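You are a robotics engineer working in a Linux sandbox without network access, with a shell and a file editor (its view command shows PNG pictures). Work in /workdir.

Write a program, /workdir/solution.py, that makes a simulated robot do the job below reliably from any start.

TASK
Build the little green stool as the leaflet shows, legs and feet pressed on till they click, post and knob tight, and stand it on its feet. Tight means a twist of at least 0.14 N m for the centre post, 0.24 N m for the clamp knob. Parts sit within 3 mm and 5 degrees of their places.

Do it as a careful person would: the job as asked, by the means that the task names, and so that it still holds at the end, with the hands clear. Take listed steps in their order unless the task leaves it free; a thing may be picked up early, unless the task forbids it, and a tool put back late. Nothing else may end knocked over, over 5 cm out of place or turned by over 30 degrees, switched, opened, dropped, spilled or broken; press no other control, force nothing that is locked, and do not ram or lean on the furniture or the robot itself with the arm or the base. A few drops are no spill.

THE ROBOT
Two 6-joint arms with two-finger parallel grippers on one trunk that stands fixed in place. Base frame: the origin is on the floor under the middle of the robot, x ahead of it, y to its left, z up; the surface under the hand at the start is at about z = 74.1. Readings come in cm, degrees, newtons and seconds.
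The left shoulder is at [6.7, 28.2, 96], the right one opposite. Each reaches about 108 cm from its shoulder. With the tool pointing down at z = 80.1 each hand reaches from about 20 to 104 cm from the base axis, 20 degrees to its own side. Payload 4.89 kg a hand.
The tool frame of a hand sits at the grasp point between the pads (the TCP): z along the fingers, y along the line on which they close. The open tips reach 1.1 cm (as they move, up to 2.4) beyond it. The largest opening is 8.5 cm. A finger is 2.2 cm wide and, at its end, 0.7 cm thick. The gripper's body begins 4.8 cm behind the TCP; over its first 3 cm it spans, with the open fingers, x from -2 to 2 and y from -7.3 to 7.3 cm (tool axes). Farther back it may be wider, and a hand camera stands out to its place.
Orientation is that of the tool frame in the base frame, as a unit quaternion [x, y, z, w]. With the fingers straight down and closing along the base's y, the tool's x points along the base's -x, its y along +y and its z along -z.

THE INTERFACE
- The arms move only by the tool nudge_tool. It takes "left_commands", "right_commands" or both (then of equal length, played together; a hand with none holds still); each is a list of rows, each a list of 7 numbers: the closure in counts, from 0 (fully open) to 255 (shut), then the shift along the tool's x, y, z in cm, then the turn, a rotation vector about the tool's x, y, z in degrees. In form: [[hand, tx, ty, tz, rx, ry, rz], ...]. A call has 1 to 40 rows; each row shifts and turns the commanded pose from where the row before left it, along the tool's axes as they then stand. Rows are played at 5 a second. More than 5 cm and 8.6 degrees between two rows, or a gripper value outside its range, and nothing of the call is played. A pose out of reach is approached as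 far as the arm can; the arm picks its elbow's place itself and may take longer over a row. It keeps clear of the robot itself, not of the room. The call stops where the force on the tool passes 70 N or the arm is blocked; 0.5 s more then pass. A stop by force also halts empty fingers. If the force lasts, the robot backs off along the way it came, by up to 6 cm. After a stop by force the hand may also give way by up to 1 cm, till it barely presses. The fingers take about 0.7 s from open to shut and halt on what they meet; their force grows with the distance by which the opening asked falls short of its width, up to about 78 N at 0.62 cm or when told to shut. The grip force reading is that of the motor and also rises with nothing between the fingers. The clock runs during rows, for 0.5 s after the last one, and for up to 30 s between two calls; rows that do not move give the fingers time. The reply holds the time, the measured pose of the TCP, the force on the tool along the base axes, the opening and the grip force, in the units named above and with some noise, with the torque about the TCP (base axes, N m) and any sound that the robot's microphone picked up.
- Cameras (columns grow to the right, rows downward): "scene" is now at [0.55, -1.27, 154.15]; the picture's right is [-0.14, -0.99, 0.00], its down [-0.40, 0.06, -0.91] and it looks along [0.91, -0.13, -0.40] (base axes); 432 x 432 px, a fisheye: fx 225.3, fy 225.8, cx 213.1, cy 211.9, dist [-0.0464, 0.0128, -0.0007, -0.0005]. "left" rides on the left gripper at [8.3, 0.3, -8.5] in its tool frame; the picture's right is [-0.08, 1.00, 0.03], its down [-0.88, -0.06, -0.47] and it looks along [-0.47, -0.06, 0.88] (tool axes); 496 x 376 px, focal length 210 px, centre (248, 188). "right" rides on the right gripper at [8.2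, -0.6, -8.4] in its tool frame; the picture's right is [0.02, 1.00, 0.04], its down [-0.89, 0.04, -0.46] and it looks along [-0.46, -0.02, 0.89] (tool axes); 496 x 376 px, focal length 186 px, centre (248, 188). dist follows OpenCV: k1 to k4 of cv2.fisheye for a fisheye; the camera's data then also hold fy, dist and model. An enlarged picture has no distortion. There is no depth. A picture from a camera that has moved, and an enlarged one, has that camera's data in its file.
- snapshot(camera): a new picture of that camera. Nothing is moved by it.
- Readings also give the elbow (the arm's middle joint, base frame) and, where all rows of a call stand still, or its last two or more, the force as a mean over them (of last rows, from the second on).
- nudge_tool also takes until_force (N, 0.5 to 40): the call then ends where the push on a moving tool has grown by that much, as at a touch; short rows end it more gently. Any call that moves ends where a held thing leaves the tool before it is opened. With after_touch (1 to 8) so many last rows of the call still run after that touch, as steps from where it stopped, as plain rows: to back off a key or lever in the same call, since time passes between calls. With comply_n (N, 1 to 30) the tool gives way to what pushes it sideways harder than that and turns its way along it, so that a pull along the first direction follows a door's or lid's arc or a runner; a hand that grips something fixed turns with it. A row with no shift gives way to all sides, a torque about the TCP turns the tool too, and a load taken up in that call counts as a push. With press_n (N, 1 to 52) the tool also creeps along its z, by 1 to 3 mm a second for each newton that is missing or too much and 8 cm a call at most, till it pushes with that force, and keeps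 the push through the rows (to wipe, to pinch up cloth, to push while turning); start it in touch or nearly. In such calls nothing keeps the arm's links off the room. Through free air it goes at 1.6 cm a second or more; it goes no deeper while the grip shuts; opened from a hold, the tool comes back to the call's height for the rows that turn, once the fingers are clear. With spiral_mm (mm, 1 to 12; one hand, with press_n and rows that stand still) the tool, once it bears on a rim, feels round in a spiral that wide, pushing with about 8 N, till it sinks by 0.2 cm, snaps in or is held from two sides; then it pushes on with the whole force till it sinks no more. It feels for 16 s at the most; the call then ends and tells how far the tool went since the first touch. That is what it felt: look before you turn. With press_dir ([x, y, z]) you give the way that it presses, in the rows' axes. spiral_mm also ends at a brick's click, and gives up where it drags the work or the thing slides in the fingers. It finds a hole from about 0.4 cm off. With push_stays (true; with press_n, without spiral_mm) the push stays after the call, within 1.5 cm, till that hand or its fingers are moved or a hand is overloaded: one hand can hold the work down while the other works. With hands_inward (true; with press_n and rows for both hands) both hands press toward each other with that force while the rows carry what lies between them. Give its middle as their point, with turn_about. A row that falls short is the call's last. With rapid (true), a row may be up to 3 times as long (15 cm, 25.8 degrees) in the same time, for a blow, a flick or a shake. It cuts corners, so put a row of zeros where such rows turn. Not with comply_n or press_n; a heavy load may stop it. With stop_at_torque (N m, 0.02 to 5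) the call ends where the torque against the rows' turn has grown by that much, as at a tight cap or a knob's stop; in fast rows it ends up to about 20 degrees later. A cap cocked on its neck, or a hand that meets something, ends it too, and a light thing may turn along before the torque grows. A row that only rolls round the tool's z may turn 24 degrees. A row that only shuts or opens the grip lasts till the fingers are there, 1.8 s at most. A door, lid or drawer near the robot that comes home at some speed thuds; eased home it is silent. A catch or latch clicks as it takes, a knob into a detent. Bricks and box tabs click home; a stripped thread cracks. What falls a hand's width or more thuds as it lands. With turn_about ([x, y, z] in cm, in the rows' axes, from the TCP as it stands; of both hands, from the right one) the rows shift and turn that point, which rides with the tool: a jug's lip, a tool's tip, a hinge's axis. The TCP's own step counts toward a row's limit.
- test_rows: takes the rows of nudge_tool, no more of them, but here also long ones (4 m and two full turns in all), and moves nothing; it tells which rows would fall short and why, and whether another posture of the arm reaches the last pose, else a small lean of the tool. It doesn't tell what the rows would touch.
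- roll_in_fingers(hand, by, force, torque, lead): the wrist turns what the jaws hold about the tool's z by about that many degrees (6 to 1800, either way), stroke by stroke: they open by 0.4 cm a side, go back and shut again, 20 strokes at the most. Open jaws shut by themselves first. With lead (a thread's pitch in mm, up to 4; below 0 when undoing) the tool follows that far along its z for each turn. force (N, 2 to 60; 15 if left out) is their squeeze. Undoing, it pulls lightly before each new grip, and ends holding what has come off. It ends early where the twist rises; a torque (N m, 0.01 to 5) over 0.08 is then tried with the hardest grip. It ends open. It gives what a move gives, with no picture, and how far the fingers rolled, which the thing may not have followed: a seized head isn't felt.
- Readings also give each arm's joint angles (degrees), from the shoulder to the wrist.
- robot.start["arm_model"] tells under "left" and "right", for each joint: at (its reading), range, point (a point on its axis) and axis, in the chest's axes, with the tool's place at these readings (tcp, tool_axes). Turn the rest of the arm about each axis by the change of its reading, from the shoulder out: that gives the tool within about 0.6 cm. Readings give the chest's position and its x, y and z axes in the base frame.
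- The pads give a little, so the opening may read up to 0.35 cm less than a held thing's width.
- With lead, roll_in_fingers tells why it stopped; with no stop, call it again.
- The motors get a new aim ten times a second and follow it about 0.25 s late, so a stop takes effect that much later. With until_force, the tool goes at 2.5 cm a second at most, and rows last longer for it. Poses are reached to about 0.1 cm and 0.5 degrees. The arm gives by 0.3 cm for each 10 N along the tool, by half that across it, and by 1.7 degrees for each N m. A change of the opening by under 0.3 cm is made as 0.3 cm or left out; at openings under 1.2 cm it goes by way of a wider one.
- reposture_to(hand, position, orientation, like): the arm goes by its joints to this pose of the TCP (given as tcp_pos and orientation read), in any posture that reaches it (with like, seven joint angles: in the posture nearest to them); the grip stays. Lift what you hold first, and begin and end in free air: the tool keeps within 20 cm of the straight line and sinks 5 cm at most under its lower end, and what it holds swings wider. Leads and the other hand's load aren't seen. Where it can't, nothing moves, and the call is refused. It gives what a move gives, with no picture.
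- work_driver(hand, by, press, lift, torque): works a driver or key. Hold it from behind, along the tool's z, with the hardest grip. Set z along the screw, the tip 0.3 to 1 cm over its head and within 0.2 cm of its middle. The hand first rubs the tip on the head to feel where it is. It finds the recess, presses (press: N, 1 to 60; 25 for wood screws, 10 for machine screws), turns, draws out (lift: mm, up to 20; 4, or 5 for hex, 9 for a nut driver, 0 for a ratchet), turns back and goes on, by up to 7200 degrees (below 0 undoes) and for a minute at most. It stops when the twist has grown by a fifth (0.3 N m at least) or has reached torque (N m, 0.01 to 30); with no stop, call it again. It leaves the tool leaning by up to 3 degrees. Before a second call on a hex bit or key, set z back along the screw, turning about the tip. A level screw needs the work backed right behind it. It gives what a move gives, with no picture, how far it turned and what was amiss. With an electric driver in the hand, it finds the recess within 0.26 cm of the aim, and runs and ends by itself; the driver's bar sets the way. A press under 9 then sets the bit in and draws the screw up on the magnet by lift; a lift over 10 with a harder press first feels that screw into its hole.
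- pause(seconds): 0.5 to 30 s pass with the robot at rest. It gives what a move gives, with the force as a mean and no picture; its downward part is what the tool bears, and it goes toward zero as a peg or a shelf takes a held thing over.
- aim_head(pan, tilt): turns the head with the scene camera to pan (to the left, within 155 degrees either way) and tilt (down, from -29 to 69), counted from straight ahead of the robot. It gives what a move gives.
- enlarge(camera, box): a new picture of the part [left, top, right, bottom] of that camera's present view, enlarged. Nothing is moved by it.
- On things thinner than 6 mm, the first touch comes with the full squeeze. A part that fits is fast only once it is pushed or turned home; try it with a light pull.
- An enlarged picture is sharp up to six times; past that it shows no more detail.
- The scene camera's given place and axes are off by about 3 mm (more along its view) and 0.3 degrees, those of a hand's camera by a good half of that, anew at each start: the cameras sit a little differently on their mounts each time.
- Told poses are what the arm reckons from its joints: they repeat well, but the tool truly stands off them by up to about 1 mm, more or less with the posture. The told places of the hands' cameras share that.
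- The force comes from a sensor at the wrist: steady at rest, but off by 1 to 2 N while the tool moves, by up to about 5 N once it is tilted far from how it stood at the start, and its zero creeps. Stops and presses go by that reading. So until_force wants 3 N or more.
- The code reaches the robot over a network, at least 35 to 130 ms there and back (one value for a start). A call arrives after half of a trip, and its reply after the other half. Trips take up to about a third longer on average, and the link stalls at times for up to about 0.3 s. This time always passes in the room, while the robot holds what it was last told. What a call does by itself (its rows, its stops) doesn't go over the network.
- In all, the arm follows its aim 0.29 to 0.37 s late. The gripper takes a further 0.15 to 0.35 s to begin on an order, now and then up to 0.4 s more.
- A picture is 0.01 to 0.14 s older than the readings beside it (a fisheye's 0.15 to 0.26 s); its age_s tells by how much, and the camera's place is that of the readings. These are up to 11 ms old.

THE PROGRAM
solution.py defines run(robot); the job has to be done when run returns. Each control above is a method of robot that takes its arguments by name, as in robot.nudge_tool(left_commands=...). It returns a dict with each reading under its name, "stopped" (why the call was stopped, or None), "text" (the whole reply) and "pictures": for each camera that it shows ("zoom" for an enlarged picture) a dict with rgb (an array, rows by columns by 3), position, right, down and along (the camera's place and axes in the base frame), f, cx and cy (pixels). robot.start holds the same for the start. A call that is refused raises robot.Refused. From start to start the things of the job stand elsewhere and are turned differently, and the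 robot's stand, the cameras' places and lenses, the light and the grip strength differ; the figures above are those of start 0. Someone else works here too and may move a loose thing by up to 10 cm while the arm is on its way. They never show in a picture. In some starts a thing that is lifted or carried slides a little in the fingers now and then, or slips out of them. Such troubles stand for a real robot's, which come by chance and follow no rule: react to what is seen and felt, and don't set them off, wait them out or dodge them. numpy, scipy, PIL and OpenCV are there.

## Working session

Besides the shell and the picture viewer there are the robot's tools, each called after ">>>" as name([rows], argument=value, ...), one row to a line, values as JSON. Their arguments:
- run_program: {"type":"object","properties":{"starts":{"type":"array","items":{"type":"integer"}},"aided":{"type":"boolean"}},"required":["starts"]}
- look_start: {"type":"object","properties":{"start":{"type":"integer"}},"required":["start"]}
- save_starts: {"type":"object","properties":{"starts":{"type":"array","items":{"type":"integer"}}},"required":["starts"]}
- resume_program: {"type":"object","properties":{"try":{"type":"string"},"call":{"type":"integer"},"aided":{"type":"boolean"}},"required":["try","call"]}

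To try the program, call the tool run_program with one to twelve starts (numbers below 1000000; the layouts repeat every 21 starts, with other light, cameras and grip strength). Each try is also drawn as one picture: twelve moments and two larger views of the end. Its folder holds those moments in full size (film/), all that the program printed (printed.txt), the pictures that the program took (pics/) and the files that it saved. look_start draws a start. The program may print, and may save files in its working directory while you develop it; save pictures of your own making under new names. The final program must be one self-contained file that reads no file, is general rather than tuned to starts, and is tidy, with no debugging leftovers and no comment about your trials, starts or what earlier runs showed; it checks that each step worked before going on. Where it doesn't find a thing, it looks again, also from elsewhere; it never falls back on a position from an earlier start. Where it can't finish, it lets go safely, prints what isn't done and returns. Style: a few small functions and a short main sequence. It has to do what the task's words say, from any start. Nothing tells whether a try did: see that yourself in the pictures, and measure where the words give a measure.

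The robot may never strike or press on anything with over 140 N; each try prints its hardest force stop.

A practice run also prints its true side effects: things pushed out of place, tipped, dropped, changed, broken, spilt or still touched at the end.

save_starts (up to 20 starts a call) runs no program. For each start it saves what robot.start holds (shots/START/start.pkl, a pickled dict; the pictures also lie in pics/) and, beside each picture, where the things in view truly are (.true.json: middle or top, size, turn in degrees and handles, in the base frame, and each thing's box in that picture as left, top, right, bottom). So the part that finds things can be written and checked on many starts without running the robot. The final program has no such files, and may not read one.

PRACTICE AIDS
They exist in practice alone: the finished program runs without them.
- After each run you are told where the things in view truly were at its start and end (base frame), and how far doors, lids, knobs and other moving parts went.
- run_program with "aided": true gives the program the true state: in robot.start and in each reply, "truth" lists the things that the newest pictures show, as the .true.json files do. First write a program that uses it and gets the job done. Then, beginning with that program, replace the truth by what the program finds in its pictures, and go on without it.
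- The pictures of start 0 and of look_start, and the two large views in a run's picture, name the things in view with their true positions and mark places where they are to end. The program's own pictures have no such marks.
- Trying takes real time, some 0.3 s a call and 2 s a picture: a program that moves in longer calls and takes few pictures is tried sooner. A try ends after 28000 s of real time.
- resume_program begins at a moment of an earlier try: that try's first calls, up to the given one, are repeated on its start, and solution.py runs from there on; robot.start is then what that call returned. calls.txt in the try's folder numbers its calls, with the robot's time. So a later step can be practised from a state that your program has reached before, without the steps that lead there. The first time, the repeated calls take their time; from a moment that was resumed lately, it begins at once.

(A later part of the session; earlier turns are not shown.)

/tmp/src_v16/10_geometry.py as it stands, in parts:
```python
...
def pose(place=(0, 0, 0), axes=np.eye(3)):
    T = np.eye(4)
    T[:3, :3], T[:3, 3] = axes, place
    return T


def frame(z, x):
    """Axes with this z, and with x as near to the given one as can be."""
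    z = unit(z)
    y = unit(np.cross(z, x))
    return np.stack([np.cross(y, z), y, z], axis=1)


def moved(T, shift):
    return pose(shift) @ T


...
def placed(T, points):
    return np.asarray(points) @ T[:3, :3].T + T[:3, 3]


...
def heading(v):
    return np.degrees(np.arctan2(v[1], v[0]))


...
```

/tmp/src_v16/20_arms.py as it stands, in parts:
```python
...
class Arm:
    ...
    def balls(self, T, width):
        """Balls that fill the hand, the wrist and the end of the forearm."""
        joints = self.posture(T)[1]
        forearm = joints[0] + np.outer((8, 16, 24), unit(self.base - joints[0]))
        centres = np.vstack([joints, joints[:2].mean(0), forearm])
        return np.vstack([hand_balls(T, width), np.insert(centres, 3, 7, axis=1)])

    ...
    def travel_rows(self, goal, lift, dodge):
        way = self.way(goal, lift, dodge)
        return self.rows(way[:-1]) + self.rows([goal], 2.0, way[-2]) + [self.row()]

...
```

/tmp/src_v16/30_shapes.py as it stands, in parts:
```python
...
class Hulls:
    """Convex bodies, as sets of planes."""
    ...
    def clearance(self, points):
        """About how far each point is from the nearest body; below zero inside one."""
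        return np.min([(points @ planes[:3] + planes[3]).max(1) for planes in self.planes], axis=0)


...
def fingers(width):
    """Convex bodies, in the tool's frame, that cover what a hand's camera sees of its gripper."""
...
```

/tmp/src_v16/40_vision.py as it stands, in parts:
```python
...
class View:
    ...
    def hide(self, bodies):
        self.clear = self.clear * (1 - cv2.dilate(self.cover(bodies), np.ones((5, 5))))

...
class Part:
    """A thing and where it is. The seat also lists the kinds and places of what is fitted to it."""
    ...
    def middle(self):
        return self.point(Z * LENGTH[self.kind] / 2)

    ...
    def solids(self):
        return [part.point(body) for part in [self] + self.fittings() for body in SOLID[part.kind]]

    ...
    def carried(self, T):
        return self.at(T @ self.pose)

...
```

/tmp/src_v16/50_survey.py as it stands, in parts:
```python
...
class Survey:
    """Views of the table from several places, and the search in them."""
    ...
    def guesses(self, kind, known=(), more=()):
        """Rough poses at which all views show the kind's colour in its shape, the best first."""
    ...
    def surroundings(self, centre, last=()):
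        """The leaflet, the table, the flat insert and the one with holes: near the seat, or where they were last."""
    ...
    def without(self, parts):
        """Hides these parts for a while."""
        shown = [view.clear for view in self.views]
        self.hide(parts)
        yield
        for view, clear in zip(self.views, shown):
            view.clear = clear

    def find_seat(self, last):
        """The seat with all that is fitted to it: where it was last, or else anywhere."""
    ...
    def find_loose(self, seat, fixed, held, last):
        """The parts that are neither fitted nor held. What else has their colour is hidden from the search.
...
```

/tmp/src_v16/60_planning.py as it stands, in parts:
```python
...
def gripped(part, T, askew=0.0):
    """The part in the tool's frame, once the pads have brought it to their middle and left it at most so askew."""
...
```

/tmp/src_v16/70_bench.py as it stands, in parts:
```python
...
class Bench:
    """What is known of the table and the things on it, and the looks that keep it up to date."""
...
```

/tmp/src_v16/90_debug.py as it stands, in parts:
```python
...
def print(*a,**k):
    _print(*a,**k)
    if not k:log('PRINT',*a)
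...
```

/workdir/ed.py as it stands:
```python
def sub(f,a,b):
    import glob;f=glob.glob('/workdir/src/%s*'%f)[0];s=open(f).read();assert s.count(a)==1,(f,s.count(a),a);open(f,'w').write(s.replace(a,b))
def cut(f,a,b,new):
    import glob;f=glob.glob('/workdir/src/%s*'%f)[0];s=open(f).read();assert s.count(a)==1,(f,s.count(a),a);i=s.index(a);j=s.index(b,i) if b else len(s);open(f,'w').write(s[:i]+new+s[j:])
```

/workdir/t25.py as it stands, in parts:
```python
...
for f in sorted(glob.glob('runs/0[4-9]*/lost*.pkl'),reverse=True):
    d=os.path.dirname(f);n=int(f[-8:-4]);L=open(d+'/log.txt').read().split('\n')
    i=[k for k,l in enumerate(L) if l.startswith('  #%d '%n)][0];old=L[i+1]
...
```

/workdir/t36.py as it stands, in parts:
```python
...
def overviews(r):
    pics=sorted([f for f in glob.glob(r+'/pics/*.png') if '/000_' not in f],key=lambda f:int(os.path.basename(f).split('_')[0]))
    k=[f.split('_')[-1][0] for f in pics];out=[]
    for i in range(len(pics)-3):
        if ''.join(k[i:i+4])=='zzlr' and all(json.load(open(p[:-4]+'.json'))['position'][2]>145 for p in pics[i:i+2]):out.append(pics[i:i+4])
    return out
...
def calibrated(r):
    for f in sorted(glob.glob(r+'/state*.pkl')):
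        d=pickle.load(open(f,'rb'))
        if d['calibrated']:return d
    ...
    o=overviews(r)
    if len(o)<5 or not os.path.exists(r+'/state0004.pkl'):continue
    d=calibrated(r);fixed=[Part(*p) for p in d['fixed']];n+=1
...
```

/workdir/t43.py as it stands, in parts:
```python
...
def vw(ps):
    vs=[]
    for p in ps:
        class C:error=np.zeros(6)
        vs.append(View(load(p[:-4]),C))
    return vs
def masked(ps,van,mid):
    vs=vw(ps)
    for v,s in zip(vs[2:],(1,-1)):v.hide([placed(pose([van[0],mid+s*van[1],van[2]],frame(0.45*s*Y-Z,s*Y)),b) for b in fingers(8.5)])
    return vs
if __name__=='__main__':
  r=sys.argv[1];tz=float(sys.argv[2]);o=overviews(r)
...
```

View /tmp/m.png

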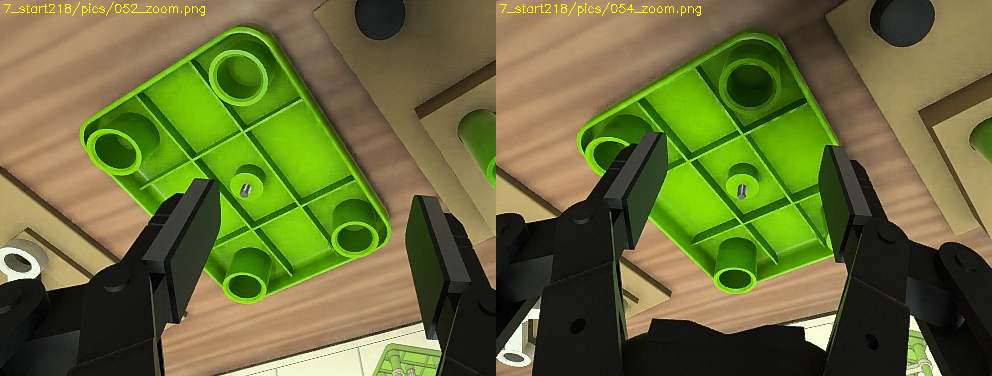

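>>> resume_program(try="077_start218", call=52)

```text
start 218: the program ran to its end; ended at 91 s after 1 calls; force stops 0; side effects: ks seat is still touched; picture: runs/078_start218/film.png
truly, at the start (base frame, cm): stool seat middle [85.9, 3.4, 75.2], turned 12.0 degrees; cross brace middle [94.7, -25.8, 75.4], turned 107.0 degrees; centre post middle [74.2, 33.3, 75.4], turned 59.0 degrees; stool leg middle [70.9, 39.5, 74.9], turned -144.0 degrees; stool leg middle [85.7, 22.3, 81.1], turned 115.0 degrees; stool leg middle [99.0, 31.3, 74.9], turned -78.0 degrees; stool leg middle [102.2, 40.8, 74.9], turned -74.0 degrees; clamp knob middle [76.1, -21.0, 75.1], turned -162.0 degrees; rubber foot middle [81.1, -28.6, 75.3], turned -168.0 degrees; rubber foot middle [82.6, -41.7, 75.3], turned 56.0 degrees; rubber foot middle [80.5, -33.9, 75.3], turned 124.0 degrees; rubber foot middle [75.8, 17.5, 75.2], turned -66.0 degrees; stool brace insert middle [90.4, -27.2, 74.1], turned -73.0 degrees; stool leg insert middle [83.9, 26.6, 74.9], turned -73.0 degrees
truly, at the end (base frame, cm): stool seat middle [85.6, 3.4, 77.7], turned 12.0 degrees; cross brace middle [94.7, -25.8, 75.4], turned 107.0 degrees; centre post middle [74.2, 33.3, 75.4], turned 59.0 degrees; stool leg middle [70.9, 39.5, 74.9], turned -144.0 degrees; stool leg middle [85.7, 22.3, 81.1], turned 115.0 degrees; stool leg middle [99.0, 31.3, 74.9], turned -78.0 degrees; stool leg middle [102.2, 40.8, 74.9], turned -74.0 degrees; clamp knob middle [76.1, -21.0, 75.1], turned -162.0 degrees; rubber foot middle [81.1, -28.6, 75.3], turned -168.0 degrees; rubber foot middle [82.6, -41.7, 75.3], turned 56.0 degrees; rubber foot middle [80.5, -33.9, 75.3], turned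 124.0 degrees; rubber foot middle [75.8, 17.5, 75.2], turned -66.0 degrees; stool leg insert middle [83.9, 26.6, 74.9], turned -73.0 degrees; stool brace insert middle [90.4, -27.2, 74.1], turned -73.0 degrees; stool leaflet middle [118.8, 6.8, 86.7], turned -85.0 degrees
{'t': 90.8, 'left_tcp_pos': [76.63, 7.33, 82.08], 'left_orientation': [0.204, 0.979, -0.001, -0.003], 'left_opening': 3.93, 'left_contact_force': [0.5, 0.2, -3.9], 'right_tcp_pos': [47.95, -33.04, 119.88], 'stopped': None}
[]
```

>>> resume_program(try="077_start218", call=53)

```text
start 218: the program ran to its end; ended at 96 s after 1 calls; force stops 0; side effects: ks post on the floor; ks seat is still touched; picture: runs/079_start218/film.png
truly, at the start (base frame, cm): stool seat middle [85.9, 3.4, 75.2], turned 12.0 degrees; cross brace middle [94.7, -25.8, 75.4], turned 107.0 degrees; centre post middle [74.2, 33.3, 75.4], turned 59.0 degrees; stool leg middle [70.9, 39.5, 74.9], turned -144.0 degrees; stool leg middle [85.7, 22.3, 81.1], turned 115.0 degrees; stool leg middle [99.0, 31.3, 74.9], turned -78.0 degrees; stool leg middle [102.2, 40.8, 74.9], turned -74.0 degrees; clamp knob middle [76.1, -21.0, 75.1], turned -162.0 degrees; rubber foot middle [81.1, -28.6, 75.3], turned -168.0 degrees; rubber foot middle [82.6, -41.7, 75.3], turned 56.0 degrees; rubber foot middle [80.5, -33.9, 75.3], turned 124.0 degrees; rubber foot middle [75.8, 17.5, 75.2], turned -66.0 degrees; stool brace insert middle [90.4, -27.2, 74.1], turned -73.0 degrees; stool leg insert middle [83.9, 26.6, 74.9], turned -73.0 degrees
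truly, at the end (base frame, cm): stool seat middle [78.8, -4.8, 76.5], turned 82.0 degrees; cross brace middle [94.7, -25.8, 75.4], turned 107.0 degrees; centre post middle [63.7, 41.2, 2.8], turned -4.0 degrees; stool leg middle [64.7, 50.4, 74.9], turned 120.0 degrees; stool leg middle [80.0, 23.5, 81.1], turned 111.0 degrees; stool leg middle [99.0, 31.3, 74.9], turned -78.0 degrees; clamp knob middle [76.1, -21.0, 75.1], turned -162.0 degrees; rubber foot middle [81.1, -28.6, 75.3], turned -168.0 degrees; rubber foot middle [82.6, -41.7, 75.3], turned 56.0 degrees; rubber foot middle [80.5, -33.9, 75.3], turned 124.0 degrees; rubber foot middle [69.7, 19.9, 75.2], turned -73.0 degrees; stool brace insert middle [90.4, -27.2, 74.1], turned -73.0 degrees; stool leg insert middle [78.8, 28.0, 74.9], turned -80.0 degrees
{'t': 95.5, 'left_tcp_pos': [72.08, -11.7, 80.65], 'left_orientation': [-0.496, 0.868, -0.01, 0.009], 'left_opening': 3.7, 'left_contact_force': [0.0, -0.6, -0.9], 'right_tcp_pos': [47.94, -33.04, 119.88], 'stopped': None}
[]
```

```bash
cd /workdir && cp /tmp/final_v16.py solution.py; cat src/20_arms.py
```

```text
# ---------------------------------------------------------------- the arms

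OPEN = 8.5
STIFFNESS = 19.0
ARM_REACH = 80.5
ROLL_LIMIT = 168.0


class Arm:
    """One arm. The right one is reckoned as the mirror image of the left."""

    def __init__(self, rig, name, side):
        self.rig, self.name, self.side = rig, name, side
        self.mirror = np.diag([1.0, side, 1.0, 1.0])
        self.base = np.array([6.0, 42.0 * side, 96.0])
        self.rest = pose([48, 33 * side, 120], DOWN)
        self.width, self.held, self.zero = OPEN, None, np.zeros(2)

    @property
    def other(self):
        return self.rig.right if self is self.rig.left else self.rig.left

    def reading(self, what):
        return np.array(self.rig.state[f'{self.name}_{what}'])

    @property
    def pose(self):
        return pose(self.reading('tcp_pos'), Rotation.from_quat(self.reading('orientation')).as_matrix())

    def posture(self, T):
        """The swivel and wrist angles for a pose, and the places of the three wrist joints."""
        T = self.mirror @ moved(T, -self.base) @ self.mirror
        last = T[:3, 3] - 24.2 * T[:3, 2]
        swivel = heading(last) + np.degrees(np.arcsin(13.4 / max(np.hypot(*last[:2]), 13.5)))
        plane = turn(Z, swivel)
        R = plane.T @ T[:3, :3] @ DOWN
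        pitch = np.arctan2(R[0, 2], R[2, 2])
        wrist = np.degrees([pitch, -np.arcsin(np.clip(R[1, 2], -1, 1)), np.arctan2(R[1, 0], R[1, 1])])
        middle = last - plane @ [10 * np.cos(pitch), 0, -10 * np.sin(pitch)]
        joints = np.array([middle + 13.4 * plane[:, 1], middle, last])
        return np.array([swivel, *wrist]), joints * [1, self.side, 1] + self.base

    def reaches(self, T, spare=0.0):
        (_, pitch, lean, roll), joints = self.posture(T)
        stretch = np.linalg.norm(joints[0] - self.base)
        return (25 < stretch < ARM_REACH - spare and abs(roll) < ROLL_LIMIT - 2 * spare
                and -70 < lean < 57 and abs(pitch) < 80)

    def balls(self, T, width):
        """Balls that fill the hand, the wrist and the end of the forearm."""
        joints = self.posture(T)[1]
        forearm = joints[0] + np.outer((8, 16, 24), unit(self.base - joints[0]))
        centres = np.vstack([joints, joints[:2].mean(0), forearm])
        return np.vstack([hand_balls(T, width), np.insert(centres, 3, 7, axis=1)])

    def laden_balls(self, T):
        """The same as the hand is now, with points all over its load."""
        load = self.held.carried(T).solids() if self.held else []
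        return np.vstack([self.balls(T, self.width)] + [np.insert(body[::3], 3, 0, axis=1) for body in load])

    def oriented(self, angles):
        swivel, pitch, lean, roll = angles
        R = turn(Z, swivel) @ turn(Y, pitch) @ turn(X, lean) @ turn(Z, roll) @ DOWN
        return self.mirror[:3, :3] @ R @ self.mirror[:3, :3]

    def rolls(self, T, roll):
        """Poses from this one on, in which only the wrist rolls, up to this angle."""
        *others, first = self.posture(T)[0]
        return [pose(T[:3, 3], self.oriented([*others, a]))
                for a in np.linspace(first, roll, int(abs(roll - first) / 22) + 2)]

    def unwound(self, T):
        """The pose, or the same with the fingers swapped, whichever needs less roll of the wrist."""
        return min((T, T @ pose(axes=turn(Z, 180))), key=lambda T: abs(self.posture(T)[0][3]))

    def drawn_in(self, T):
        """The pose, moved toward the shoulder until the arm is long enough."""
        for _ in range(80):
            out = self.posture(T)[1][0] - self.base
            if np.linalg.norm(out) < ARM_REACH:
                break
            T = moved(T, -0.5 * unit(out * [1, 1, 0]))
        return T

    def way(self, goal, lift, dodge):
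        """Poses that lead to the goal without winding up the wrist, each moved by as much as lift and dodge ask."""
        def raised(T):
            return self.drawn_in(moved(T, lift(self, T) * Z))

        start, end = raised(self.pose), raised(goal)
        first, last = self.posture(start)[0], self.posture(end)[0]
        shift = end[:3, 3] - start[:3, 3]
        count = int(max(np.linalg.norm(shift) / 4.4, angle(start[:3, 2], end[:3, 2]) / 5.5)) + 1
        roll = last[3] - first[3] + last[0] - first[0]
        early = np.array([0, 0, 0, roll - np.clip(roll, -5 * count, 5 * count)])
        across = [pose(start[:3, 3] + f * shift, self.oriented((1 - f) * (first + early) + f * last))
                  for f in np.linspace(0, 1, count + 1)[1:]]
        passage = [raised(moved(T, dodge(self, T))) for T in self.rolls(start, first[3] + early[3]) + across]
        return [start, *passage, end, goal]

    def row(self, shift=(0, 0, 0), spin=(0, 0, 0)):
        return [float(v) for v in (np.clip(255 * (1 - self.width / OPEN), 0, 255), *shift, *spin)]

    def rows(self, poses, step=4.6, start=None):
        rows, A = [], self.pose if start is None else start
        for B in poses:
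            shift = B[:3, 3] - A[:3, 3]
            spin = Rotation.from_matrix(A[:3, :3].T @ B[:3, :3]).as_rotvec(degrees=True)
            length, size = np.linalg.norm(shift), np.linalg.norm(spin)
            if length < 1e-4 and np.abs(spin[:2]).max() < 1e-3 and size < 23:
                rows += [self.row(spin=spin * Z)] * int(size > 0.01)
            else:
                count = int(max(length / step, size / 8.2)) + 1
                rows += [self.row(shift / count @ A[:3, :3] @ turn(spin, size * i / count), spin / count)
                         for i in range(count)]
            A = B
        return rows or [self.row()]

    def play(self, rows, **options):
        return self.rig.play({self: rows}, **options)

    def check(self, goal):
        if apart(self.pose, goal) > 1.2 or np.abs(self.pose - goal)[:3, :3].max() > 0.08:
            raise Failed(f'the {self.name} hand did not get to its place')

    def move(self, *poses, step=2.0):
        self.play(self.rows(poses, step) + [self.row()])
        self.check(poses[-1])

    def travel_rows(self, goal, lift, dodge):
        way = self.way(goal, lift, dodge)
        return self.rows(way[:-1]) + self.rows([goal], 2.0, way[-2]) + [self.row()]

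    def feel(self, goal, force=5.0, step=0.3):
        """Goes toward the goal, and tells whether a touch stopped it."""
        return self.play(self.rows([goal], step), until_force=force)

    def grip(self, width=0.0):
        self.width = width
        self.play([self.row()])
        return self.reading('opening')

    @property
    def strain(self):
        """The upward force on the tool, and the twist about the vertical."""
        return np.array([self.reading('contact_force')[2], self.reading('moment')[2]]) - self.zero

    def tare(self):
        self.play([self.row()] * 2)
        self.zero = self.zero + self.strain

    def press(self, force, rows=None, **options):
        """Presses downward, through these rows or standing still."""
        return self.play(rows or [self.row()] * 8, press_n=force, press_dir=(-self.pose[2, :3]).tolist(), **options)

    def rise(self, height):
        self.play([self.row(height * self.pose[2, :3])] + [self.row()] * 3)

    def ease(self):
        self.rise(max(self.strain[0] - 1, 0) / STIFFNESS)

    @property
    def empty(self):
        return self.reading('opening') < 1 or self.reading('gripper_force') < 3

    def release(self):
        self.held = None
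        self.grip(min(self.reading('opening') + 1.8, OPEN))


class Rig:
    """The robot, with its newest readings and a count of the clicks that it heard."""

    def __init__(self, robot):
        self.robot, self.state, self.clicks = robot, dict(robot.start), 0
        self.left, self.right = self.arms = Arm(self, 'left', 1), Arm(self, 'right', -1)

    def call(self, name, **arguments):
        try:
            reply = getattr(self.robot, name)(**arguments)
        except self.robot.Refused as refusal:
            raise Failed(f'{name} was refused: {refusal}') from refusal
        self.state.update(reply)
        self.clicks += sum(line.startswith('heard') and ('snap' in line or 'click' in line)
                           for line in reply['text'].splitlines())
        for arm in self.arms:
            if arm.held and arm.empty:
                kind, arm.held = arm.held.kind, None
                raise Failed(f'the {kind} slipped out of the {arm.name} hand')
        return reply

    def play(self, rows, **options):
        """Plays rows for one arm or both, and tells whether something stopped them."""
        count = max(map(len, rows.values()))
        rows = {f'{arm.name}_commands': own + [arm.row()] * (count - len(own)) for arm, own in rows.items()}
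        return any(self.call('nudge_tool', **{key: own[i:i + 40] for key, own in rows.items()}, **options)['stopped']
                   for i in range(0, count, 40))
```

```bash
cd /workdir && cat src/60_planning.py
```

```text
# ---------------------------------------------------------------- planning

TIPS = 2.26
# For a grip from above: the heights of the fingertips and of the grip's middle on the part.
GRIP = dict(seat=(2.45, 3.2), brace=(0.2, 0.8), post=(4.2, 5.8), leg=(9.8, 12.0), knob=(0.3, 1.25), foot=(0.35, 1.3))
WIDTH = dict(seat=4.05, brace=3.9, post=2.55, leg=3.0, knob=3.35, foot=3.35)
SLACK = 1.8
SLANT = dict(seat=0, brace=25, post=10, leg=25, knob=10, foot=27)


def cheapest(options, surcharge, wanted):
    """Of options (cost, ...), the one whose cost and surcharge add up to the least."""
    best, least = None, np.inf
    for cost, *option in sorted(options, key=lambda option: option[0]):
        if cost >= least:
            break
        cost += surcharge(*option)
        if cost < least:
            best, least = option, cost
    if best is None:
        raise Failed(f'there is no way to {wanted}')
    return best


class Obstacles(Hulls):
    """Things to keep clear of."""

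    def __init__(self, parts):
        super().__init__(body for part in parts for body in part.solids())

    def cost(self, balls):
        margin = (self.clearance(balls[:, :3]) - balls[:, 3]).min()
        return 5 * max(1 - margin, 0) ** 2 if margin > -0.8 else np.inf

    def arm_cost(self, arm, poses, width):
        """What it costs an arm to pass through these poses: nothing where it has room."""
        if not all(arm.reaches(T, 0.3) for T in poses):
            return np.inf
        rolls = np.array([arm.posture(T)[0][3] for T in poses])
        if np.any(np.abs(np.diff(rolls)) > 120):
            return np.inf
        return np.abs(rolls).max() / 600 + self.cost(np.vstack([arm.balls(T, width) for T in poses]))


def ring_grasps(brace):
    """Ways to take the brace across one of its upper rings, however it is tilted."""
    found = []
    for socket, skew, way in itertools.product(SOCKETS, (0, 35, -35), (Y, -Y)):
        ring, across = brace.point([*socket, 0.7]), brace.pose[:3, :3] @ turn(Z, heading(socket) + skew) @ way
        down = np.cross(across, np.cross(across, Z))
        if ring[2] > brace.middle[2] - 1.5:
            found.append((1 + abs(skew) / 30 + angle(down, -Z) / 20, pose(ring, frame(down, np.cross(across, down))),
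                          np.clip(ring[2] - brace.middle[2], 0.5, 1.3)))
    return found


def straight_grasps(part):
    """Ways to take a part from straight above: cost, the grip's middle, how far the tips may go past it."""
    kind = part.kind
    if not part.upright and kind != 'brace':
        down = np.cross(part.axis, np.cross(part.axis, Z))
        shares = (0.3, 0.17, 0.4, 0.5, 0.7, 0.87) if kind in RODS else (0.5,)
        return [(3 * abs(share - 0.3) + 0.2 * (way > 0),
                 pose(part.point(share * LENGTH[kind] * Z), frame(down, way * part.axis)), WIDTH[kind] / 2 - 0.25)
                for share in shares for way in (-1, 1)]
    part, (tips, middle) = part if part.axis[2] > 0 else part.reversed(), GRIP[kind]
    spots = [(0, (0, 0), yaw) for yaw in range(0, 360, 180 if kind == 'brace' else 20) if part.upright]
    if kind == 'seat':
        spots = [(1, at[:2], yaw) for at in part.vacant('leg') for yaw in heading(at) + np.arange(-45, 315, 45)]
    found = [(cost, pose(part.point([*spot, middle]), part.pose[:3, :3] @ turn(Z, yaw) @ DOWN), middle - tips)
             for cost, spot, yaw in spots]
    stack = [fitting for fitting in part.fittings() if fitting.kind in ('post', 'brace', 'knob')]
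    found += straight_grasps(stack[-1]) if stack and stack[-1].kind != 'brace' else []
    return found + (ring_grasps(part) if kind == 'brace' else [])


def straddles(kind, lying):
    """Ways to set the open fingers about a part: cost, skew, shift to one side, opening."""
    ways = [(0, 0), (0, 0.55), (0, -0.55)]
    if lying and kind in RODS:
        ways += [(0, 1.2), (0, -1.2), (22, 0), (-22, 0), (42, 0), (-42, 0), (52, 0), (-52, 0)]
    found = [(abs(skew) / 7 + 2.5 * aside ** 2, skew, aside, min(WIDTH[kind] + SLACK + abs(skew) / 13, OPEN))
             for skew, aside in ways]
    if kind in CAPS + RODS:  # For tight spots: barely open, and also end to end.
        found += [(3 + abs(skew) / 20, skew, 0, (WIDTH if skew < 45 else LENGTH)[kind] + 0.7)
                  for skew in ((0, 20, -20, 75, 90, 105) if lying and kind in CAPS else (0,))]
    return found


def grasps(part):
    """Ways to close on a part, straight or slanted: cost, the tool's pose, the opening."""
    found, straight, lying = [], straight_grasps(part), part.kind != 'brace' and not part.upright
    pitches = (0, 9, -9, 20, -20, 32, -32, 44, -44) + (55, -55) * (lying and part.kind in RODS)
    leans = (0, 8, -8, 16, -16) if lying else (0,)
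    for pitch, lean, (toll, skew, aside, width) in itertools.product(pitches, leans, straddles(part.kind, lying)):
        R = turn(Z, skew) @ turn(Y, pitch) @ turn(X, lean)
        dip = np.abs(R[2, :2]) @ (1.1, width / 2 + 0.7)
        found += [(cost + toll + abs(pitch) / 15 + abs(lean) / 8,
                   middle @ pose(axes=R) @ pose([0, aside, (depth - dip) / R[2, 2] - TIPS]), width)
                  for cost, middle, depth in straight if depth - dip > (0.33 if lying else 0.15)]
    return found


def gripped(part, T, askew=0.0):
    """The part in the tool's frame, once the pads have brought it to their middle and left it at most so askew."""
    held = part.carried(inverse(T))
    if part.kind in ('seat', 'brace'):
        return held if held.axis[2] < 0 else held.reversed()
    if abs(held.axis[1]) > 0.8:
        return held.at(pose(held.middle * (1, 0, 1), frame(held.axis * Y, X)) @ pose(-Z * LENGTH[part.kind] / 2))
    along = (1.5 * Z - held.pose[:3, 3]) @ held.axis
    axis = unit(np.clip(held.axis, (-1, -askew, -1), (1, askew, 1)))
    return held.at(pose((held.pose[:3, 3] + along * held.axis) * (1, 0, 1) - along * axis, frame(axis, Y)))


def fitting_poses(held, place):
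    """Poses of the tool that bring what it holds to a place on the seat."""
    return [place @ pose(axes=turn(Z, yaw)) @ inverse(held.pose)
            for yaw in range(0, 360, 180 if held.kind == 'brace' else 15)]


def can_fit(arm, held, places, spare=1.0):
    spare += 0.85 * angle(held.axis, -Z) * (held.kind in ('post', 'knob'))
    centred = held.kind != 'brace' or np.hypot(*held.middle[:2]) < 2
    sunk = held.kind == 'knob' and held.pose[2, 3] < TIPS - 0.35
    return centred and not sunk and angle(held.axis, -Z) < SLANT[held.kind] and any(
        arm.reaches(moved(T, 5 * Z), spare) for place in places for T in fitting_poses(held, place))


def second_grasps(held):
    """Poses, in this tool's frame, in which the other hand can take a post or leg over.

    It takes one held crosswise by its upper end, and one held by its lower end crosswise.
    """
    slant, width, options = angle(held.axis, -Z), WIDTH[held.kind], []
    if 57 < slant < 125 and held.kind in RODS:
        tips, middle = GRIP[held.kind]
        options = [backed(pose(held.point(middle * Z), frame(-held.axis, Y) @ turn(Y, pitch)), end - middle + TIPS)
                   for pitch in (0, 18, -18) for end in np.linspace(tips, LENGTH[held.kind], 6)[:3]]
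    elif slant > 150 and held.kind in RODS:
        across = frame(np.cross(held.axis, Y), held.axis)
        options = [backed(pose(held.point(share * LENGTH[held.kind] * Z), across), 1.2) for share in (0.5, 0.65)]
    own = hand_balls(np.eye(4), 2.0)

    def room(other):
        return (np.linalg.norm(own[:, None, :3] - other[:, :3], axis=2) - own[:, 3:] - other[:, 3]).min()

    return [T for T in options if room(hand_balls(T, width + SLACK)) > 0.25]


def choose_grasp(arms, parts, things, places):
    """One of the parts, and an arm, a pose and an opening to take it with, so that it is soon ready to be fitted."""
    obstacles = {part: Obstacles([thing for thing in things if thing is not part] + part.fittings()) for part in parts}

    def surcharge(part, arm, T, width):
        cost = obstacles[part].arm_cost(arm, [moved(T, 0.9 * Z), backed(T, 4), backed(T, 7.5)], width)
        if cost == np.inf or not places:
            return cost
        closing = np.arange(min(WIDTH[part.kind], width - 0.7), width, 0.5)
        cost = max(cost, obstacles[part].cost(np.vstack([hand_balls(moved(T, 0.9 * Z), w) for w in closing])))
        held = gripped(part, T)
        if can_fit(arm, held, places):
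            return cost + 3 * (not can_fit(arm, held, places, 2.0))
        swung = held.carried(moved(T, Z)).point(np.outer((0, 0.5, 1), Z) * LENGTH[part.kind])
        cost += min(obstacles[part].cost(np.insert(swung, 3, 0.5, axis=1)), 25)
        seconds = second_grasps(held)
        if any(can_fit(arm.other, gripped(held, second), places) for second in seconds):
            return cost + 0.7 + 3 / len(seconds)
        return cost + 6 + angle(held.axis, -Z) / 6 * (part.kind not in RODS)

    present = {arm: arm.pose for arm in arms}
    options = [(cost + np.hypot(*(T[:2, 3] - arm.base[:2])) / 50 + min(np.abs(T - present[arm])[:3, :3].max(), 0.3),
                part, arm, T, width) for part in parts for cost, T, width in grasps(part) for arm in arms]
    return cheapest(options, surcharge, f'take a {parts[0].kind}')


class Landing(Obstacles):
    """The bare part of the table, as a place to set things down on."""

    SPOTS = GRID[::3, ::3]

    def __init__(self, parts):
        super().__init__(parts)
        table = next(part for part in parts if part.kind == 'table')
        top = np.pad(footprint(table.bodies())[1:-1, 1:-1], 1)
        bare = top * (1 - footprint([body for part in parts if part is not table for body in part.solids()]))
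        self.free, self.inland = (CELL * ndimage.distance_transform_edt(area)[::3, ::3] for area in (bare, top))
        self.height = table.middle[2]

    def distance(self, point):
        return np.linalg.norm(self.SPOTS - point[:2], axis=2)

    def put(self, part, spot):
        rise = self.height - np.vstack(part.solids())[:, 2].min()
        return part.carried(pose([*(spot - part.centre[:2]), rise]))

    def places(self, part, toll):
        """Good spots for the part as it is turned, each with its cost; toll is a map of further costs."""
        shape = footprint(part.solids(), part.centre[:2] - 18, (109, 109))
        room = cv2.erode(self.free, np.uint8(shape[::3, ::3]))
        cost = toll + 6 * ramp(room, 6, 0) ** 2 + 0.1 * np.maximum(22 - self.inland, 0) + 1e3 * (room < 1.2)
        chosen = (cost == ndimage.minimum_filter(cost, 3)) | ~(np.indices(cost.shape) % 4).any(0)
        return [(cost[i, j], self.SPOTS[i, j]) for i, j in np.argwhere((cost < 1e3) & chosen)]


def regrasps(part):
    """Poses to take a part up again in, where few will do: the brace by its middle, a lying cap by its closed end."""
    ways = []
    if part.kind == 'brace':
        ways = [part.pose[:3, :3] @ turn(Z, yaw) @ DOWN @ turn(Y, pitch) for yaw in (0, 180) for pitch in (0, 20, -20)]
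    elif part.kind in CAPS and not part.upright:
        ways = [frame(-1.15 * part.axis - Z, x) for x in (Z, -Z)]
    return [backed(pose(part.middle, axes), 1.3) for axes in ways]


def choose_spot(arm, held, start, others):
    """The pose of the tool that sets its load down, as near to upright as can be and in good reach.

    What belongs too far off for this arm is left where the other one gets at it.
    """
    landing, options, (left, right) = Landing(others), [], arm.rig.arms
    relay = all(np.hypot(*(seat.point(at) - arm.base)[:2]) > 85
                for seat in others if seat.kind == 'seat' for at in seat.vacant(held.kind))
    crosswise = 52 < angle(held.axis, -Z) < (149 if held.kind in RODS else 142)
    lying = held.kind != 'brace' and (crosswise or abs(held.axis[1]) > 0.1)
    up = unit(held.axis * held.axis[2] - Z) if lying else -held.axis * np.sign(held.axis[2])
    width = WIDTH[held.kind] + SLACK

    def hindrance(T, back=5):
        sprawl = ramp(abs(arm.posture(T)[1][0, 1]), 58, 90)  # The room beside the table is not known.
        return 10 * sprawl + landing.arm_cost(arm, [moved(T, Z), moved(T, 5 * Z), backed(T, back)], width)

    def surcharge(T):
        return hindrance(T) + min((hindrance(again, 11) for again in regrasps(held.carried(T))), default=0)

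    for askew, yaw in itertools.product((0, 0.5, 1.2) if up[2] > -0.9 else (0,), range(0, 360, 10)):
        axes = turn(Z, yaw) @ frame(up - askew * Z, X).T
        part = landing.put(held.carried(pose(axes=axes)), (0, 0))
        shoulders = [(0.4, arm.base), (0.4 * relay, arm.other.base)]
        if held.kind == 'seat':
            shoulders = [(0.25, left.base)] + [(0.4, right.base - socket) for socket in SOCKETS @ part.pose[:3, :2].T]
        toll = sum(weight * np.maximum(landing.distance(shoulder) - 84, 0) for weight, shoulder in shoulders)
        toll += landing.distance(held.carried(start).centre) / 50 + angle(axes[:, 0], start[:3, 0]) / 150
        options += [(cost + 12 * askew, moved(part.pose @ inverse(held.pose), [*spot, 0]))
                    for cost, spot in landing.places(part, toll)]
    return cheapest(options, surcharge, f'set the {held.kind} down')[0]


def choose_meeting(giver, second, seat, others):
    """The giver's pose for a hand-over beside the seat, with both hands leaning inward alike."""
    landing, leaflet = Landing(others), Obstacles([part for part in others if part.kind == 'leaflet'])
    own = frame(Z + second[:3, 2], Z - second[:3, 2])
    middle = pose(axes=frame(-Z, -giver.side * Y) @ own.T) @ pose(-second[:3, 3] / 2)
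    away = landing.distance(seat.middle)
    cost = (3 * ramp(away, 23, 12) + 3 * ramp(landing.inland, 22, 6) + 0.5 * ramp(landing.free, 5, 0)
            + (away + landing.distance(giver.pose[:3, 3]) + np.abs(landing.SPOTS[..., 1])) / 80)
    options = [(cost[i, j], moved(middle, [*landing.SPOTS[i, j], landing.height])) for i, j in np.argwhere(cost < 5)]

    def surcharge(T):
        return sum(leaflet.arm_cost(arm, [moved(grasp, 9 * Z), backed(moved(grasp, 26 * Z), 9)], 5)
                   for arm, grasp in ((giver, T), (giver.other, giver.other.unwound(T @ second))))

    return cheapest(options[::5], surcharge, 'bring the hands together')[0]


def rolling(stool, side):
    """The stool in six stages as it rolls onto its feet, about the two that are not on this side."""
    pivot, axis = stool.point(15.45 * Z - side * (10.05, 7.55, 0)), np.cross(Z, stool.axis)
    return [stool.carried(pose(pivot, turn(axis, a)) @ pose(-pivot)) for a in np.linspace(0, angle(stool.axis, -Z), 6)]


def guiding(rolled, grip):
    """The tool's poses along a roll. From the fourth stage on the stool tips by itself, and the hand turns no more."""
    poses = [stage.pose @ grip for stage in rolled]
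    return poses[:4] + [pose(T[:3, 3], poses[3][:3, :3]) for T in poses[4:]]


def stool_grips(stool, side):
    """Poses on the stool in which a hand takes it from this side: by a leg while it is upside down, else by the rim."""
    if stool.upright:
        return [backed(pose(np.array([*socket, 5.9]) * stool.scale, frame(-side - 0.577 * Z, Z)), 1.1)
                for socket in SOCKETS if socket @ side[:2] > 0]
    rim = (side * (11.4, 8.9, 0) + 1.1 * Z) * stool.scale
    return [pose(rim, turn(Z, slant) @ frame(-side, way * np.cross(side, Z)))
            for slant in (0, 25, -25) for way in (1, -1)]


def choose_quarter_turn(arms, stool, others):
    """How to lay the stool on its side, or to get it from there onto its feet.

    Returns an arm, its grip, and the stages through which it carries the stool and then rolls it.
    """
    landing, options, up, shares = Landing(others), [], stool.pose[2, :3], np.linspace(0, 1, 13)
    sides, tilt = ((Y, -Y), 0.096) if stool.upright else ([np.round(up)], 0.47)

    def course(turning, rolled, shift, lift):
        return ([stage.carried(pose(share * shift + lift * Z)) for share, stage in zip(shares, turning)],
                [stage.carried(pose(shift)) for stage in rolled])

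    def surcharge(arm, grip, *plan):
        carried, rolled = course(*plan)
        poses = [stage.pose @ grip for stage in [stool, *carried]] + guiding(rolled, grip)
        cost = landing.arm_cost(arm, [backed(poses[-1], 5), *poses[::-1], backed(poses[0], 5)], 5)
        return cost if cost == np.inf else cost + landing.cost(
            np.insert(np.vstack([body[::5] for stage in carried for body in stage.solids()]), 3, 0.8, axis=1))

    for side, yaw in itertools.product(sides, range(-150, 151, 30)):
        axis, size = np.cross(side - tilt * Z, up), angle(side - tilt * Z, up)
        axes = [turn(Z, share * yaw) @ stool.pose[:3, :3] @ turn(axis, share * size) for share in shares]
        turning = [landing.put(stool.at(pose(axes=R)), stool.centre[:2]) for R in axes]
        rolled = turning[-1:] if stool.upright else rolling(turning[-1], side)
        holds = list(itertools.product(arms, stool_grips(stool, side), (2, 5)))
        remote = np.minimum(*(landing.distance(arm.base + 7 * rolled[-1].axis) for arm in arms))
        toll = landing.distance(stool.centre) / 15 + 3 * ramp(remote, 80, 95) * stool.upright
        options += [(cost + abs(yaw) / 100 + lift / 2 + angle(grip[:3, 2], -side) / 50, arm, grip, turning, rolled,
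                     np.append(spot - rolled[-1].centre[:2], 0), lift)
                    for cost, spot in landing.places(rolled[-1], toll) if cost < 10 for arm, grip, lift in holds]
    arm, grip, *plan = cheapest(options, surcharge, 'turn the stool over')
    return arm, grip, *course(*plan)
```

```bash
cd /workdir && cat > t45.py <<'E'
from t43 import *
r='runs/077_start218';tz=73.1;o=overviews(r)
vs=vw(o[0]);g=Survey(vs,tz,1.0).guesses('seat');seat=fit(g[0][1],vs,ROUGH,1.5);c=seat.middle;tz=seat.pose[2,3];print(c,seat.quality,tz)
S=Survey(masked(o[2],VANTAGES[0],c[1]),tz,1.0);seat=S.find_seat(seat)
with S.without([seat]):fixed=S.surroundings(c,())
loose=S.find_loose(seat,fixed,[],[])
for p in fixed+loose:print(p.kind,p.middle.round(1),p.upright,round(p.quality,2))
class R:pass
rig=R();rig.left,rig.right=rig.arms=Arm(rig,'left',1),Arm(rig,'right',-1);arm=rig.left
rig.state={'left_tcp_pos':[76.63,7.33,82.08],'left_orientation':[0.204,0.979,-0.001,-0.003]}
b=Bench.__new__(Bench);b.arms=rig.arms;b.seat,b.fixed,b.loose,b.table=seat,fixed,loose,tz
arm.held=gripped(seat,moved(arm.pose,-4*Z));arm.width=0
goal=pose([72.08,-11.7,80.65],Rotation.from_quat([-0.496,0.868,-0.01,0.009]).as_matrix())
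for T in arm.way(goal,b.lift,b.dodge):
    s=arm.held.carried(T);P=np.vstack(s.solids())
    print(T[:3,3],round(heading(T[:3,0])),'seat bottom %.1f'%P[:,2].min(),'horizontal to leg %.1f'%Hulls(s.solids()).clearance(np.array([[85.7,22.3,s.middle[2]-1]]))[0])
print(len(arm.travel_rows(goal,b.lift,b.dodge)))
E
python t45.py; cat src/30_shapes.py
```

```text
[86.04  3.26 74.43] 0.5196870668041945 72.60557129493415
leaflet [110.4   6.   72.6] True 0.59
table [65.5 -2.1 72.6] True 0.0
tray [ 90.1 -28.   72.6] True 0.0
block [88.2 27.7 74.2] True 0.28
brace [ 95.1 -26.2  74.6] True 0.46
leg [85.8 22.  80.5] True 0.73
leg [70.4 39.1 75.1] False 0.61
leg [102.3  40.7  74.6] False 0.56
leg [99.  31.3 74.7] False 0.61
post [73.6 32.3 75.1] False 0.33
knob [ 76.  -21.3  74.6] True 0.64
foot [ 82.7 -42.4  74.4] True 0.56
foot [75.7 17.4 74.8] True 0.5
foot [ 80.5 -34.5  74.5] True 0.48
foot [ 81.1 -29.1  74.6] True 0.45
[76.63  7.33 95.48] 156 seat bottom 90.0 horizontal to leg 7.6
[76.63  7.33 95.48] 156 seat bottom 90.0 horizontal to leg 7.6
[76.63  7.33 95.48] 176 seat bottom 90.0 horizontal to leg 4.0
[76.63  7.33 95.48] -165 seat bottom 89.9 horizontal to leg -0.2
[76.63  7.33 95.48] -146 seat bottom 89.9 horizontal to leg 0.2
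[75.72  3.52 95.05] -141 seat bottom 89.6 horizontal to leg 0.5
[74.81 -0.28 95.4 ] -136 seat bottom 89.9 horizontal to leg 3.2
[73.9  -4.09 95.39] -131 seat bottom 89.9 horizontal to leg 5.6
[72.99 -7.89 95.24] -126 seat bottom 89.7 horizontal to leg 7.8
[ 72.08 -11.7   93.31] -121 seat bottom 87.7 horizontal to leg 10.1
[ 72.08 -11.7   93.31] -121 seat bottom 87.7 horizontal to leg 10.1
[ 72.08 -11.7   80.65] -121 seat bottom 75.0 horizontal to leg 10.1
19

# ---------------------------------------------------------------- shapes

def lathe(*profile, at=((0, 0),)):
    """The corners of a convex body: a profile of (radius, height), turned about upright axes."""
    a = np.radians(np.arange(0, 360, 15))
    return np.array([(x + r * c, y + r * s, z) for x, y in at for r, z in profile
                     for c, s in zip(np.cos(a), np.sin(a))])


def box(xs, ys, zs):
    return np.array(list(itertools.product(xs, ys, zs)), float)


BALL = lathe((0.4, -0.95), (0.95, -0.4), (0.95, 0.4), (0.4, 0.95))
CORNERS = np.array([(1, 1), (-1, 1), (-1, -1), (1, -1)])
SOCKETS = CORNERS * (8.5, 6.0)
HOLES = CORNERS * (4.1, 4.8)
RODS, CAPS = ('post', 'leg'), ('knob', 'foot')
# Weights for log red, green and blue; with them a part stands out from wood and card by about 1.
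GREEN, ORANGE, WHITE, BLACK, DARK = np.array(
    [(-2, 2, 0), (2.2, -2, -0.2), (-1.6, 0.1, 1.9), (-0.8, -0.7, 0.8), (-0.5, -0.5, -0.3)], 'f4')
TINT = dict(seat=GREEN, post=WHITE, leg=GREEN, brace=WHITE, knob=ORANGE, foot=BLACK, leaflet=WHITE, block=DARK)
SHAPE = dict(
    seat=[lathe((2.38, 1.0), (2.4, 2.2), at=CORNERS * (9.12, 6.62))]
    + [lathe((2.0, 1), (2.0, 3.55), at=[s]) for s in SOCKETS],
    post=[lathe((1.26, 0), (1.26, 6.6))],
    leg=[lathe((1.22, 0.05), (1.5, 0.3), (1.5, 8.1)), lathe((1.15, 8.1), (1.15, 13.92), (0.87, 14.25))],
    brace=[lathe((2.04, 0.6), (2.04, 0.95), at=[s]) for s in SOCKETS] + [lathe((1.7, 0.6), (1.7, 0.95))]
    + [lathe((0.9, 0.6), (0.9, 0.95), at=[s, -s]) for s in SOCKETS[:2]],
    knob=[lathe((1.67, -0.1), (1.67, 1.38), (1.36, 1.7))],
    foot=[lathe((1.68, 0), (1.68, 1.8), (1.34, 2.18))],
    leaflet=[np.array([(0, -21, 0), (0, 21, 0), (15, 21, 25.9), (15, -21, 25.9)])],
    table=[np.array([(0, -62.5, 0), (0, 62.5, 0), (82, 62.5, 0), (82, -62.5, 0)])],
    tray=[np.insert(CORNERS * (13.8, 12.9), 2, 0.6, axis=1)],
    block=[lathe((1.55, 3.1), at=[c]) for c in HOLES])
SEAT_TOP = lathe((1.9, 0), (2.4, 0.6), (2.4, 1.2), at=CORNERS * (9.12, 6.62))
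# What a hand has to keep clear of, where that is more than the outline that is seen.
SOLID = dict(
    SHAPE,
    seat=[lathe((1.9, 0), (2.4, 0.6), at=CORNERS * (9.12, 6.62)), lathe((1.4, 0.6), (1.4, 1.9), (0.4, 3.1))]
    + SHAPE['seat'][1:] + [box(np.multiply(xs, sign), np.multiply(ys, sign), (0.6, 2.2)) for sign in (1, -1)
                           for xs, ys in (((-10, 10), (8.6, 9)), ((11.1, 11.5), (-7.5, 7.5)))],
    brace=[np.vstack([body - 0.6 * Z, body + 0.2 * Z]) for body in SHAPE['brace']],
    post=SHAPE['post'] + [lathe((0.4, 6.6), (0.4, 8.9))],
    leaflet=[np.vstack([SHAPE['leaflet'][0], box((-0.5, 18), (-21, 21), (0,))])],
    table=[box((-25, 90), (-90, 90), (-9, 0))],
    tray=[box((-13.8, 13.8), (-12.9, 12.9), (0, 0.8))] + [box((-3, 12.5), (y - 1, y + 1), (0, 1.4)) for y in (-9, 9)],
    block=[box((-7.2, 7.2), (-8.1, 8.1), (0, 3.1)), box((-17.7, 9.1), (-10.6, 10.6), (0, 0.75)),
           lathe((0.5, 0), (0.5, 2.1), at=[(-13.2, 4.8)])],
    snag=[0.05 * BALL])
LENGTH = dict(dict.fromkeys(SOLID, 0), seat=3.65, post=6.6, leg=14.4, brace=1.15, knob=1.8, foot=2.2, block=3.1)
# The leaflet's steps: where on the seat the lower ends of the parts belong.
STEPS = dict(post=[(0, 0, 1.9)], leg=[(x, y, 0.45) for x, y in SOCKETS], brace=[(0, 0, 8.6)],
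             knob=[(0, 0, 9.8)], foot=[(x, y, 13.4) for x, y in SOCKETS])


class Hulls:
    """Convex bodies, as sets of planes."""

    def __init__(self, bodies):
        self.planes = [np.unique(ConvexHull(body).equations.round(5), axis=0).T for body in bodies]

    def clearance(self, points):
        """About how far each point is from the nearest body; below zero inside one."""
        return np.min([(points @ planes[:3] + planes[3]).max(1) for planes in self.planes], axis=0)


def tip_reach(width):
    return np.interp(width, [0, 3.5, 5.5, 7, OPEN], [2.36, 2.26, 1.96, 1.6, 1.05])


def fingers(width):
    """Convex bodies, in the tool's frame, that cover what a hand's camera sees of its gripper."""
    y, z = width / 2, tip_reach(width)
    tip = box((-1.2, 1.2), (y - 0.05, y + 0.85), (z + 0.05,))
    root = box((-1.4, 1.4), (y - 0.05, y + 1.7), (z - 3.7,))
    joint = box((-1.9, 1.9), (y + 0.1, y + 3.4), (z - 3.7, z - 5.2))
    knuckle = box((-2.1, 2.1), (0.4, 5 + width / 3.5), (-7.2,))
    one = [np.vstack([tip, root]), np.vstack([joint, knuckle])]
    return one + [body * (1, -1, 1) for body in one] + [box((-2, 3.4), (-4, 4), (-7.5, -5.6))]


def hand_balls(T, width):
    """Balls that fill the gripper and its camera, the large ones with room to spare: rows of x, y, z, radius."""
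    y, z = width / 2, tip_reach(width)
    finger = [(x, y + 0.35, z - back, 0.35) for x in (-0.75, 0, 0.75) for back in (0.35, 1.1, 1.9)]
    finger += [(x, y + out, z - back, radius) for x in (-0.7, 0.7)
               for out, back, radius in ((0.6, 2.9, 0.7), (1.1, 4.4, 1.2), (2.2, 5.3, 1.2), (2.0, 7.4, 1.7))]
    finger += [(0, 1.5, -7, 2.2), (0, 4.8, -9, 2.4)]
    body = [(0, 0, -11.5, 4.5), (0, 0, -16, 5), (0, 0, -20, 5), (8.6, 0, -9.3, 3), (5, 0, -12, 3), (-4, 0, -11, 3.2)]
    balls = np.vstack([finger, np.multiply(finger, (1, -1, 1, 1)), body])
    return np.c_[placed(T, balls[:, :3]), balls[:, 3]]
```

```bash
cd /workdir && python - <<'E'
from ed import *
sub('20','''        """The same as the hand is now, with points all over its load."""
        load = self.held.carried(T).solids() if self.held else []
        return np.vstack([self.balls(T, self.width)] + [np.insert(body[::3], 3, 0, axis=1) for body in load])
''','''        """The same as the hand is now, with points all over its load, which sags if it is held off its middle."""
        if not self.held:
            return self.balls(T, self.width)
        load = self.held.carried(T)
        points = np.vstack([body[::3] for body in load.solids()])
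        points[:, 2] -= 0.025 * np.maximum((points - T[:3, 3])[:, :2] @ (load.middle - T[:3, 3])[:2], 0)
        return np.vstack([self.balls(T, self.width), np.insert(points, 3, 0, axis=1)])
''')
E
python t45.py | tail -13
cat > t46.py <<'E'
# cache: the first calibrated survey of every run (views, table, seat, fixed, loose)
from t43 import *
import multiprocessing as mp
def one(r):
    f='/tmp/sv/'+r[5:]+'.pkl'
    if os.path.exists(f):return
    try:
        o=overviews(r)
        if len(o)<3 or int(os.path.basename(o[0][0])[:3])>8:return
        d=calibrated(r) if os.path.exists(r+'/state0004.pkl') else None
        if d:tz,c,seat,err=d['table'],d['centre'],Part(*d['seat']),d['err']
        else:
            vs=vw(o[0]);g=Survey(vs,74.1,1.0).guesses('seat');seat=fit(g[0][1],vs,ROUGH,1.5);c=seat.middle;tz=seat.pose[2,3];err=[np.zeros(6)]*3
        vs=masked2(o[2],c[1],err)
        S=Survey(vs,tz,seat.scale);seat=S.find_seat(seat)
        with S.without([seat]):fixed=S.surroundings(c,())
        loose=S.find_loose(seat,fixed,[],[])
        pp=lambda p:(p.kind,p.pose,p.scale,p.fitted)
        pickle.dump(dict(ps=o[2],tz=tz,c=c,err=err,seat=pp(seat),fixed=list(map(pp,fixed)),loose=list(map(pp,loose)),q=[p.quality for p in loose]),open(f,'wb'))
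    except Exception as e:print(r,repr(e))
def masked2(ps,mid,err,van=VANTAGES[0]):
    vs=vw(ps)
    for v,i in zip(vs,(0,0,1,2)):v.camera.error=err[i]
    for v,s in zip(vs[2:],(1,-1)):v.hide([placed(pose([van[0],mid+s*van[1],van[2]],frame(0.45*s*Y-Z,s*Y)),b) for b in fingers(8.5)])
    return vs
if __name__=='__main__':
    os.makedirs('/tmp/sv',exist_ok=True);by={}
    for r in sorted(glob.glob('runs/0[4-7]*')):
        if len(glob.glob(r+'/pics/*.png'))>40 and os.path.exists(r+'/pics/002_scene.png') and (os.path.exists(r+'/state0004.pkl') or not os.path.exists(r+'/log.txt')):
            by.setdefault(r.split('start')[1],r)
    print(len(by));cv2.setNumThreads(1)
    with mp.Pool(2) as p:p.map(one,list(by.values()),1)
    print(len(glob.glob('/tmp/sv/*')))
E
OMP_NUM_THREADS=1 timeout 570 python t46.py
```

```text
[76.63  7.33 98.76] 156 seat bottom 93.3 horizontal to leg 7.6
[76.63  7.33 98.76] 156 seat bottom 93.3 horizontal to leg 7.6
[76.63  7.33 99.55] 176 seat bottom 94.0 horizontal to leg 4.0
[76.63  7.33 99.53] -165 seat bottom 94.0 horizontal to leg -0.2
[ 76.63   7.33 101.69] -146 seat bottom 96.1 horizontal to leg 0.2
[ 75.72   3.52 101.58] -141 seat bottom 96.1 horizontal to leg 0.5
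[ 74.81  -0.28 101.5 ] -136 seat bottom 96.0 horizontal to leg 3.2
[ 73.9   -4.09 101.45] -131 seat bottom 95.9 horizontal to leg 5.6
[ 72.99  -7.89 101.43] -126 seat bottom 95.9 horizontal to leg 7.8
[ 72.08 -11.7   99.53] -121 seat bottom 93.9 horizontal to leg 10.1
[ 72.08 -11.7   99.53] -121 seat bottom 93.9 horizontal to leg 10.1
[ 72.08 -11.7   80.65] -121 seat bottom 75.0 horizontal to leg 10.1
29
147
143
```

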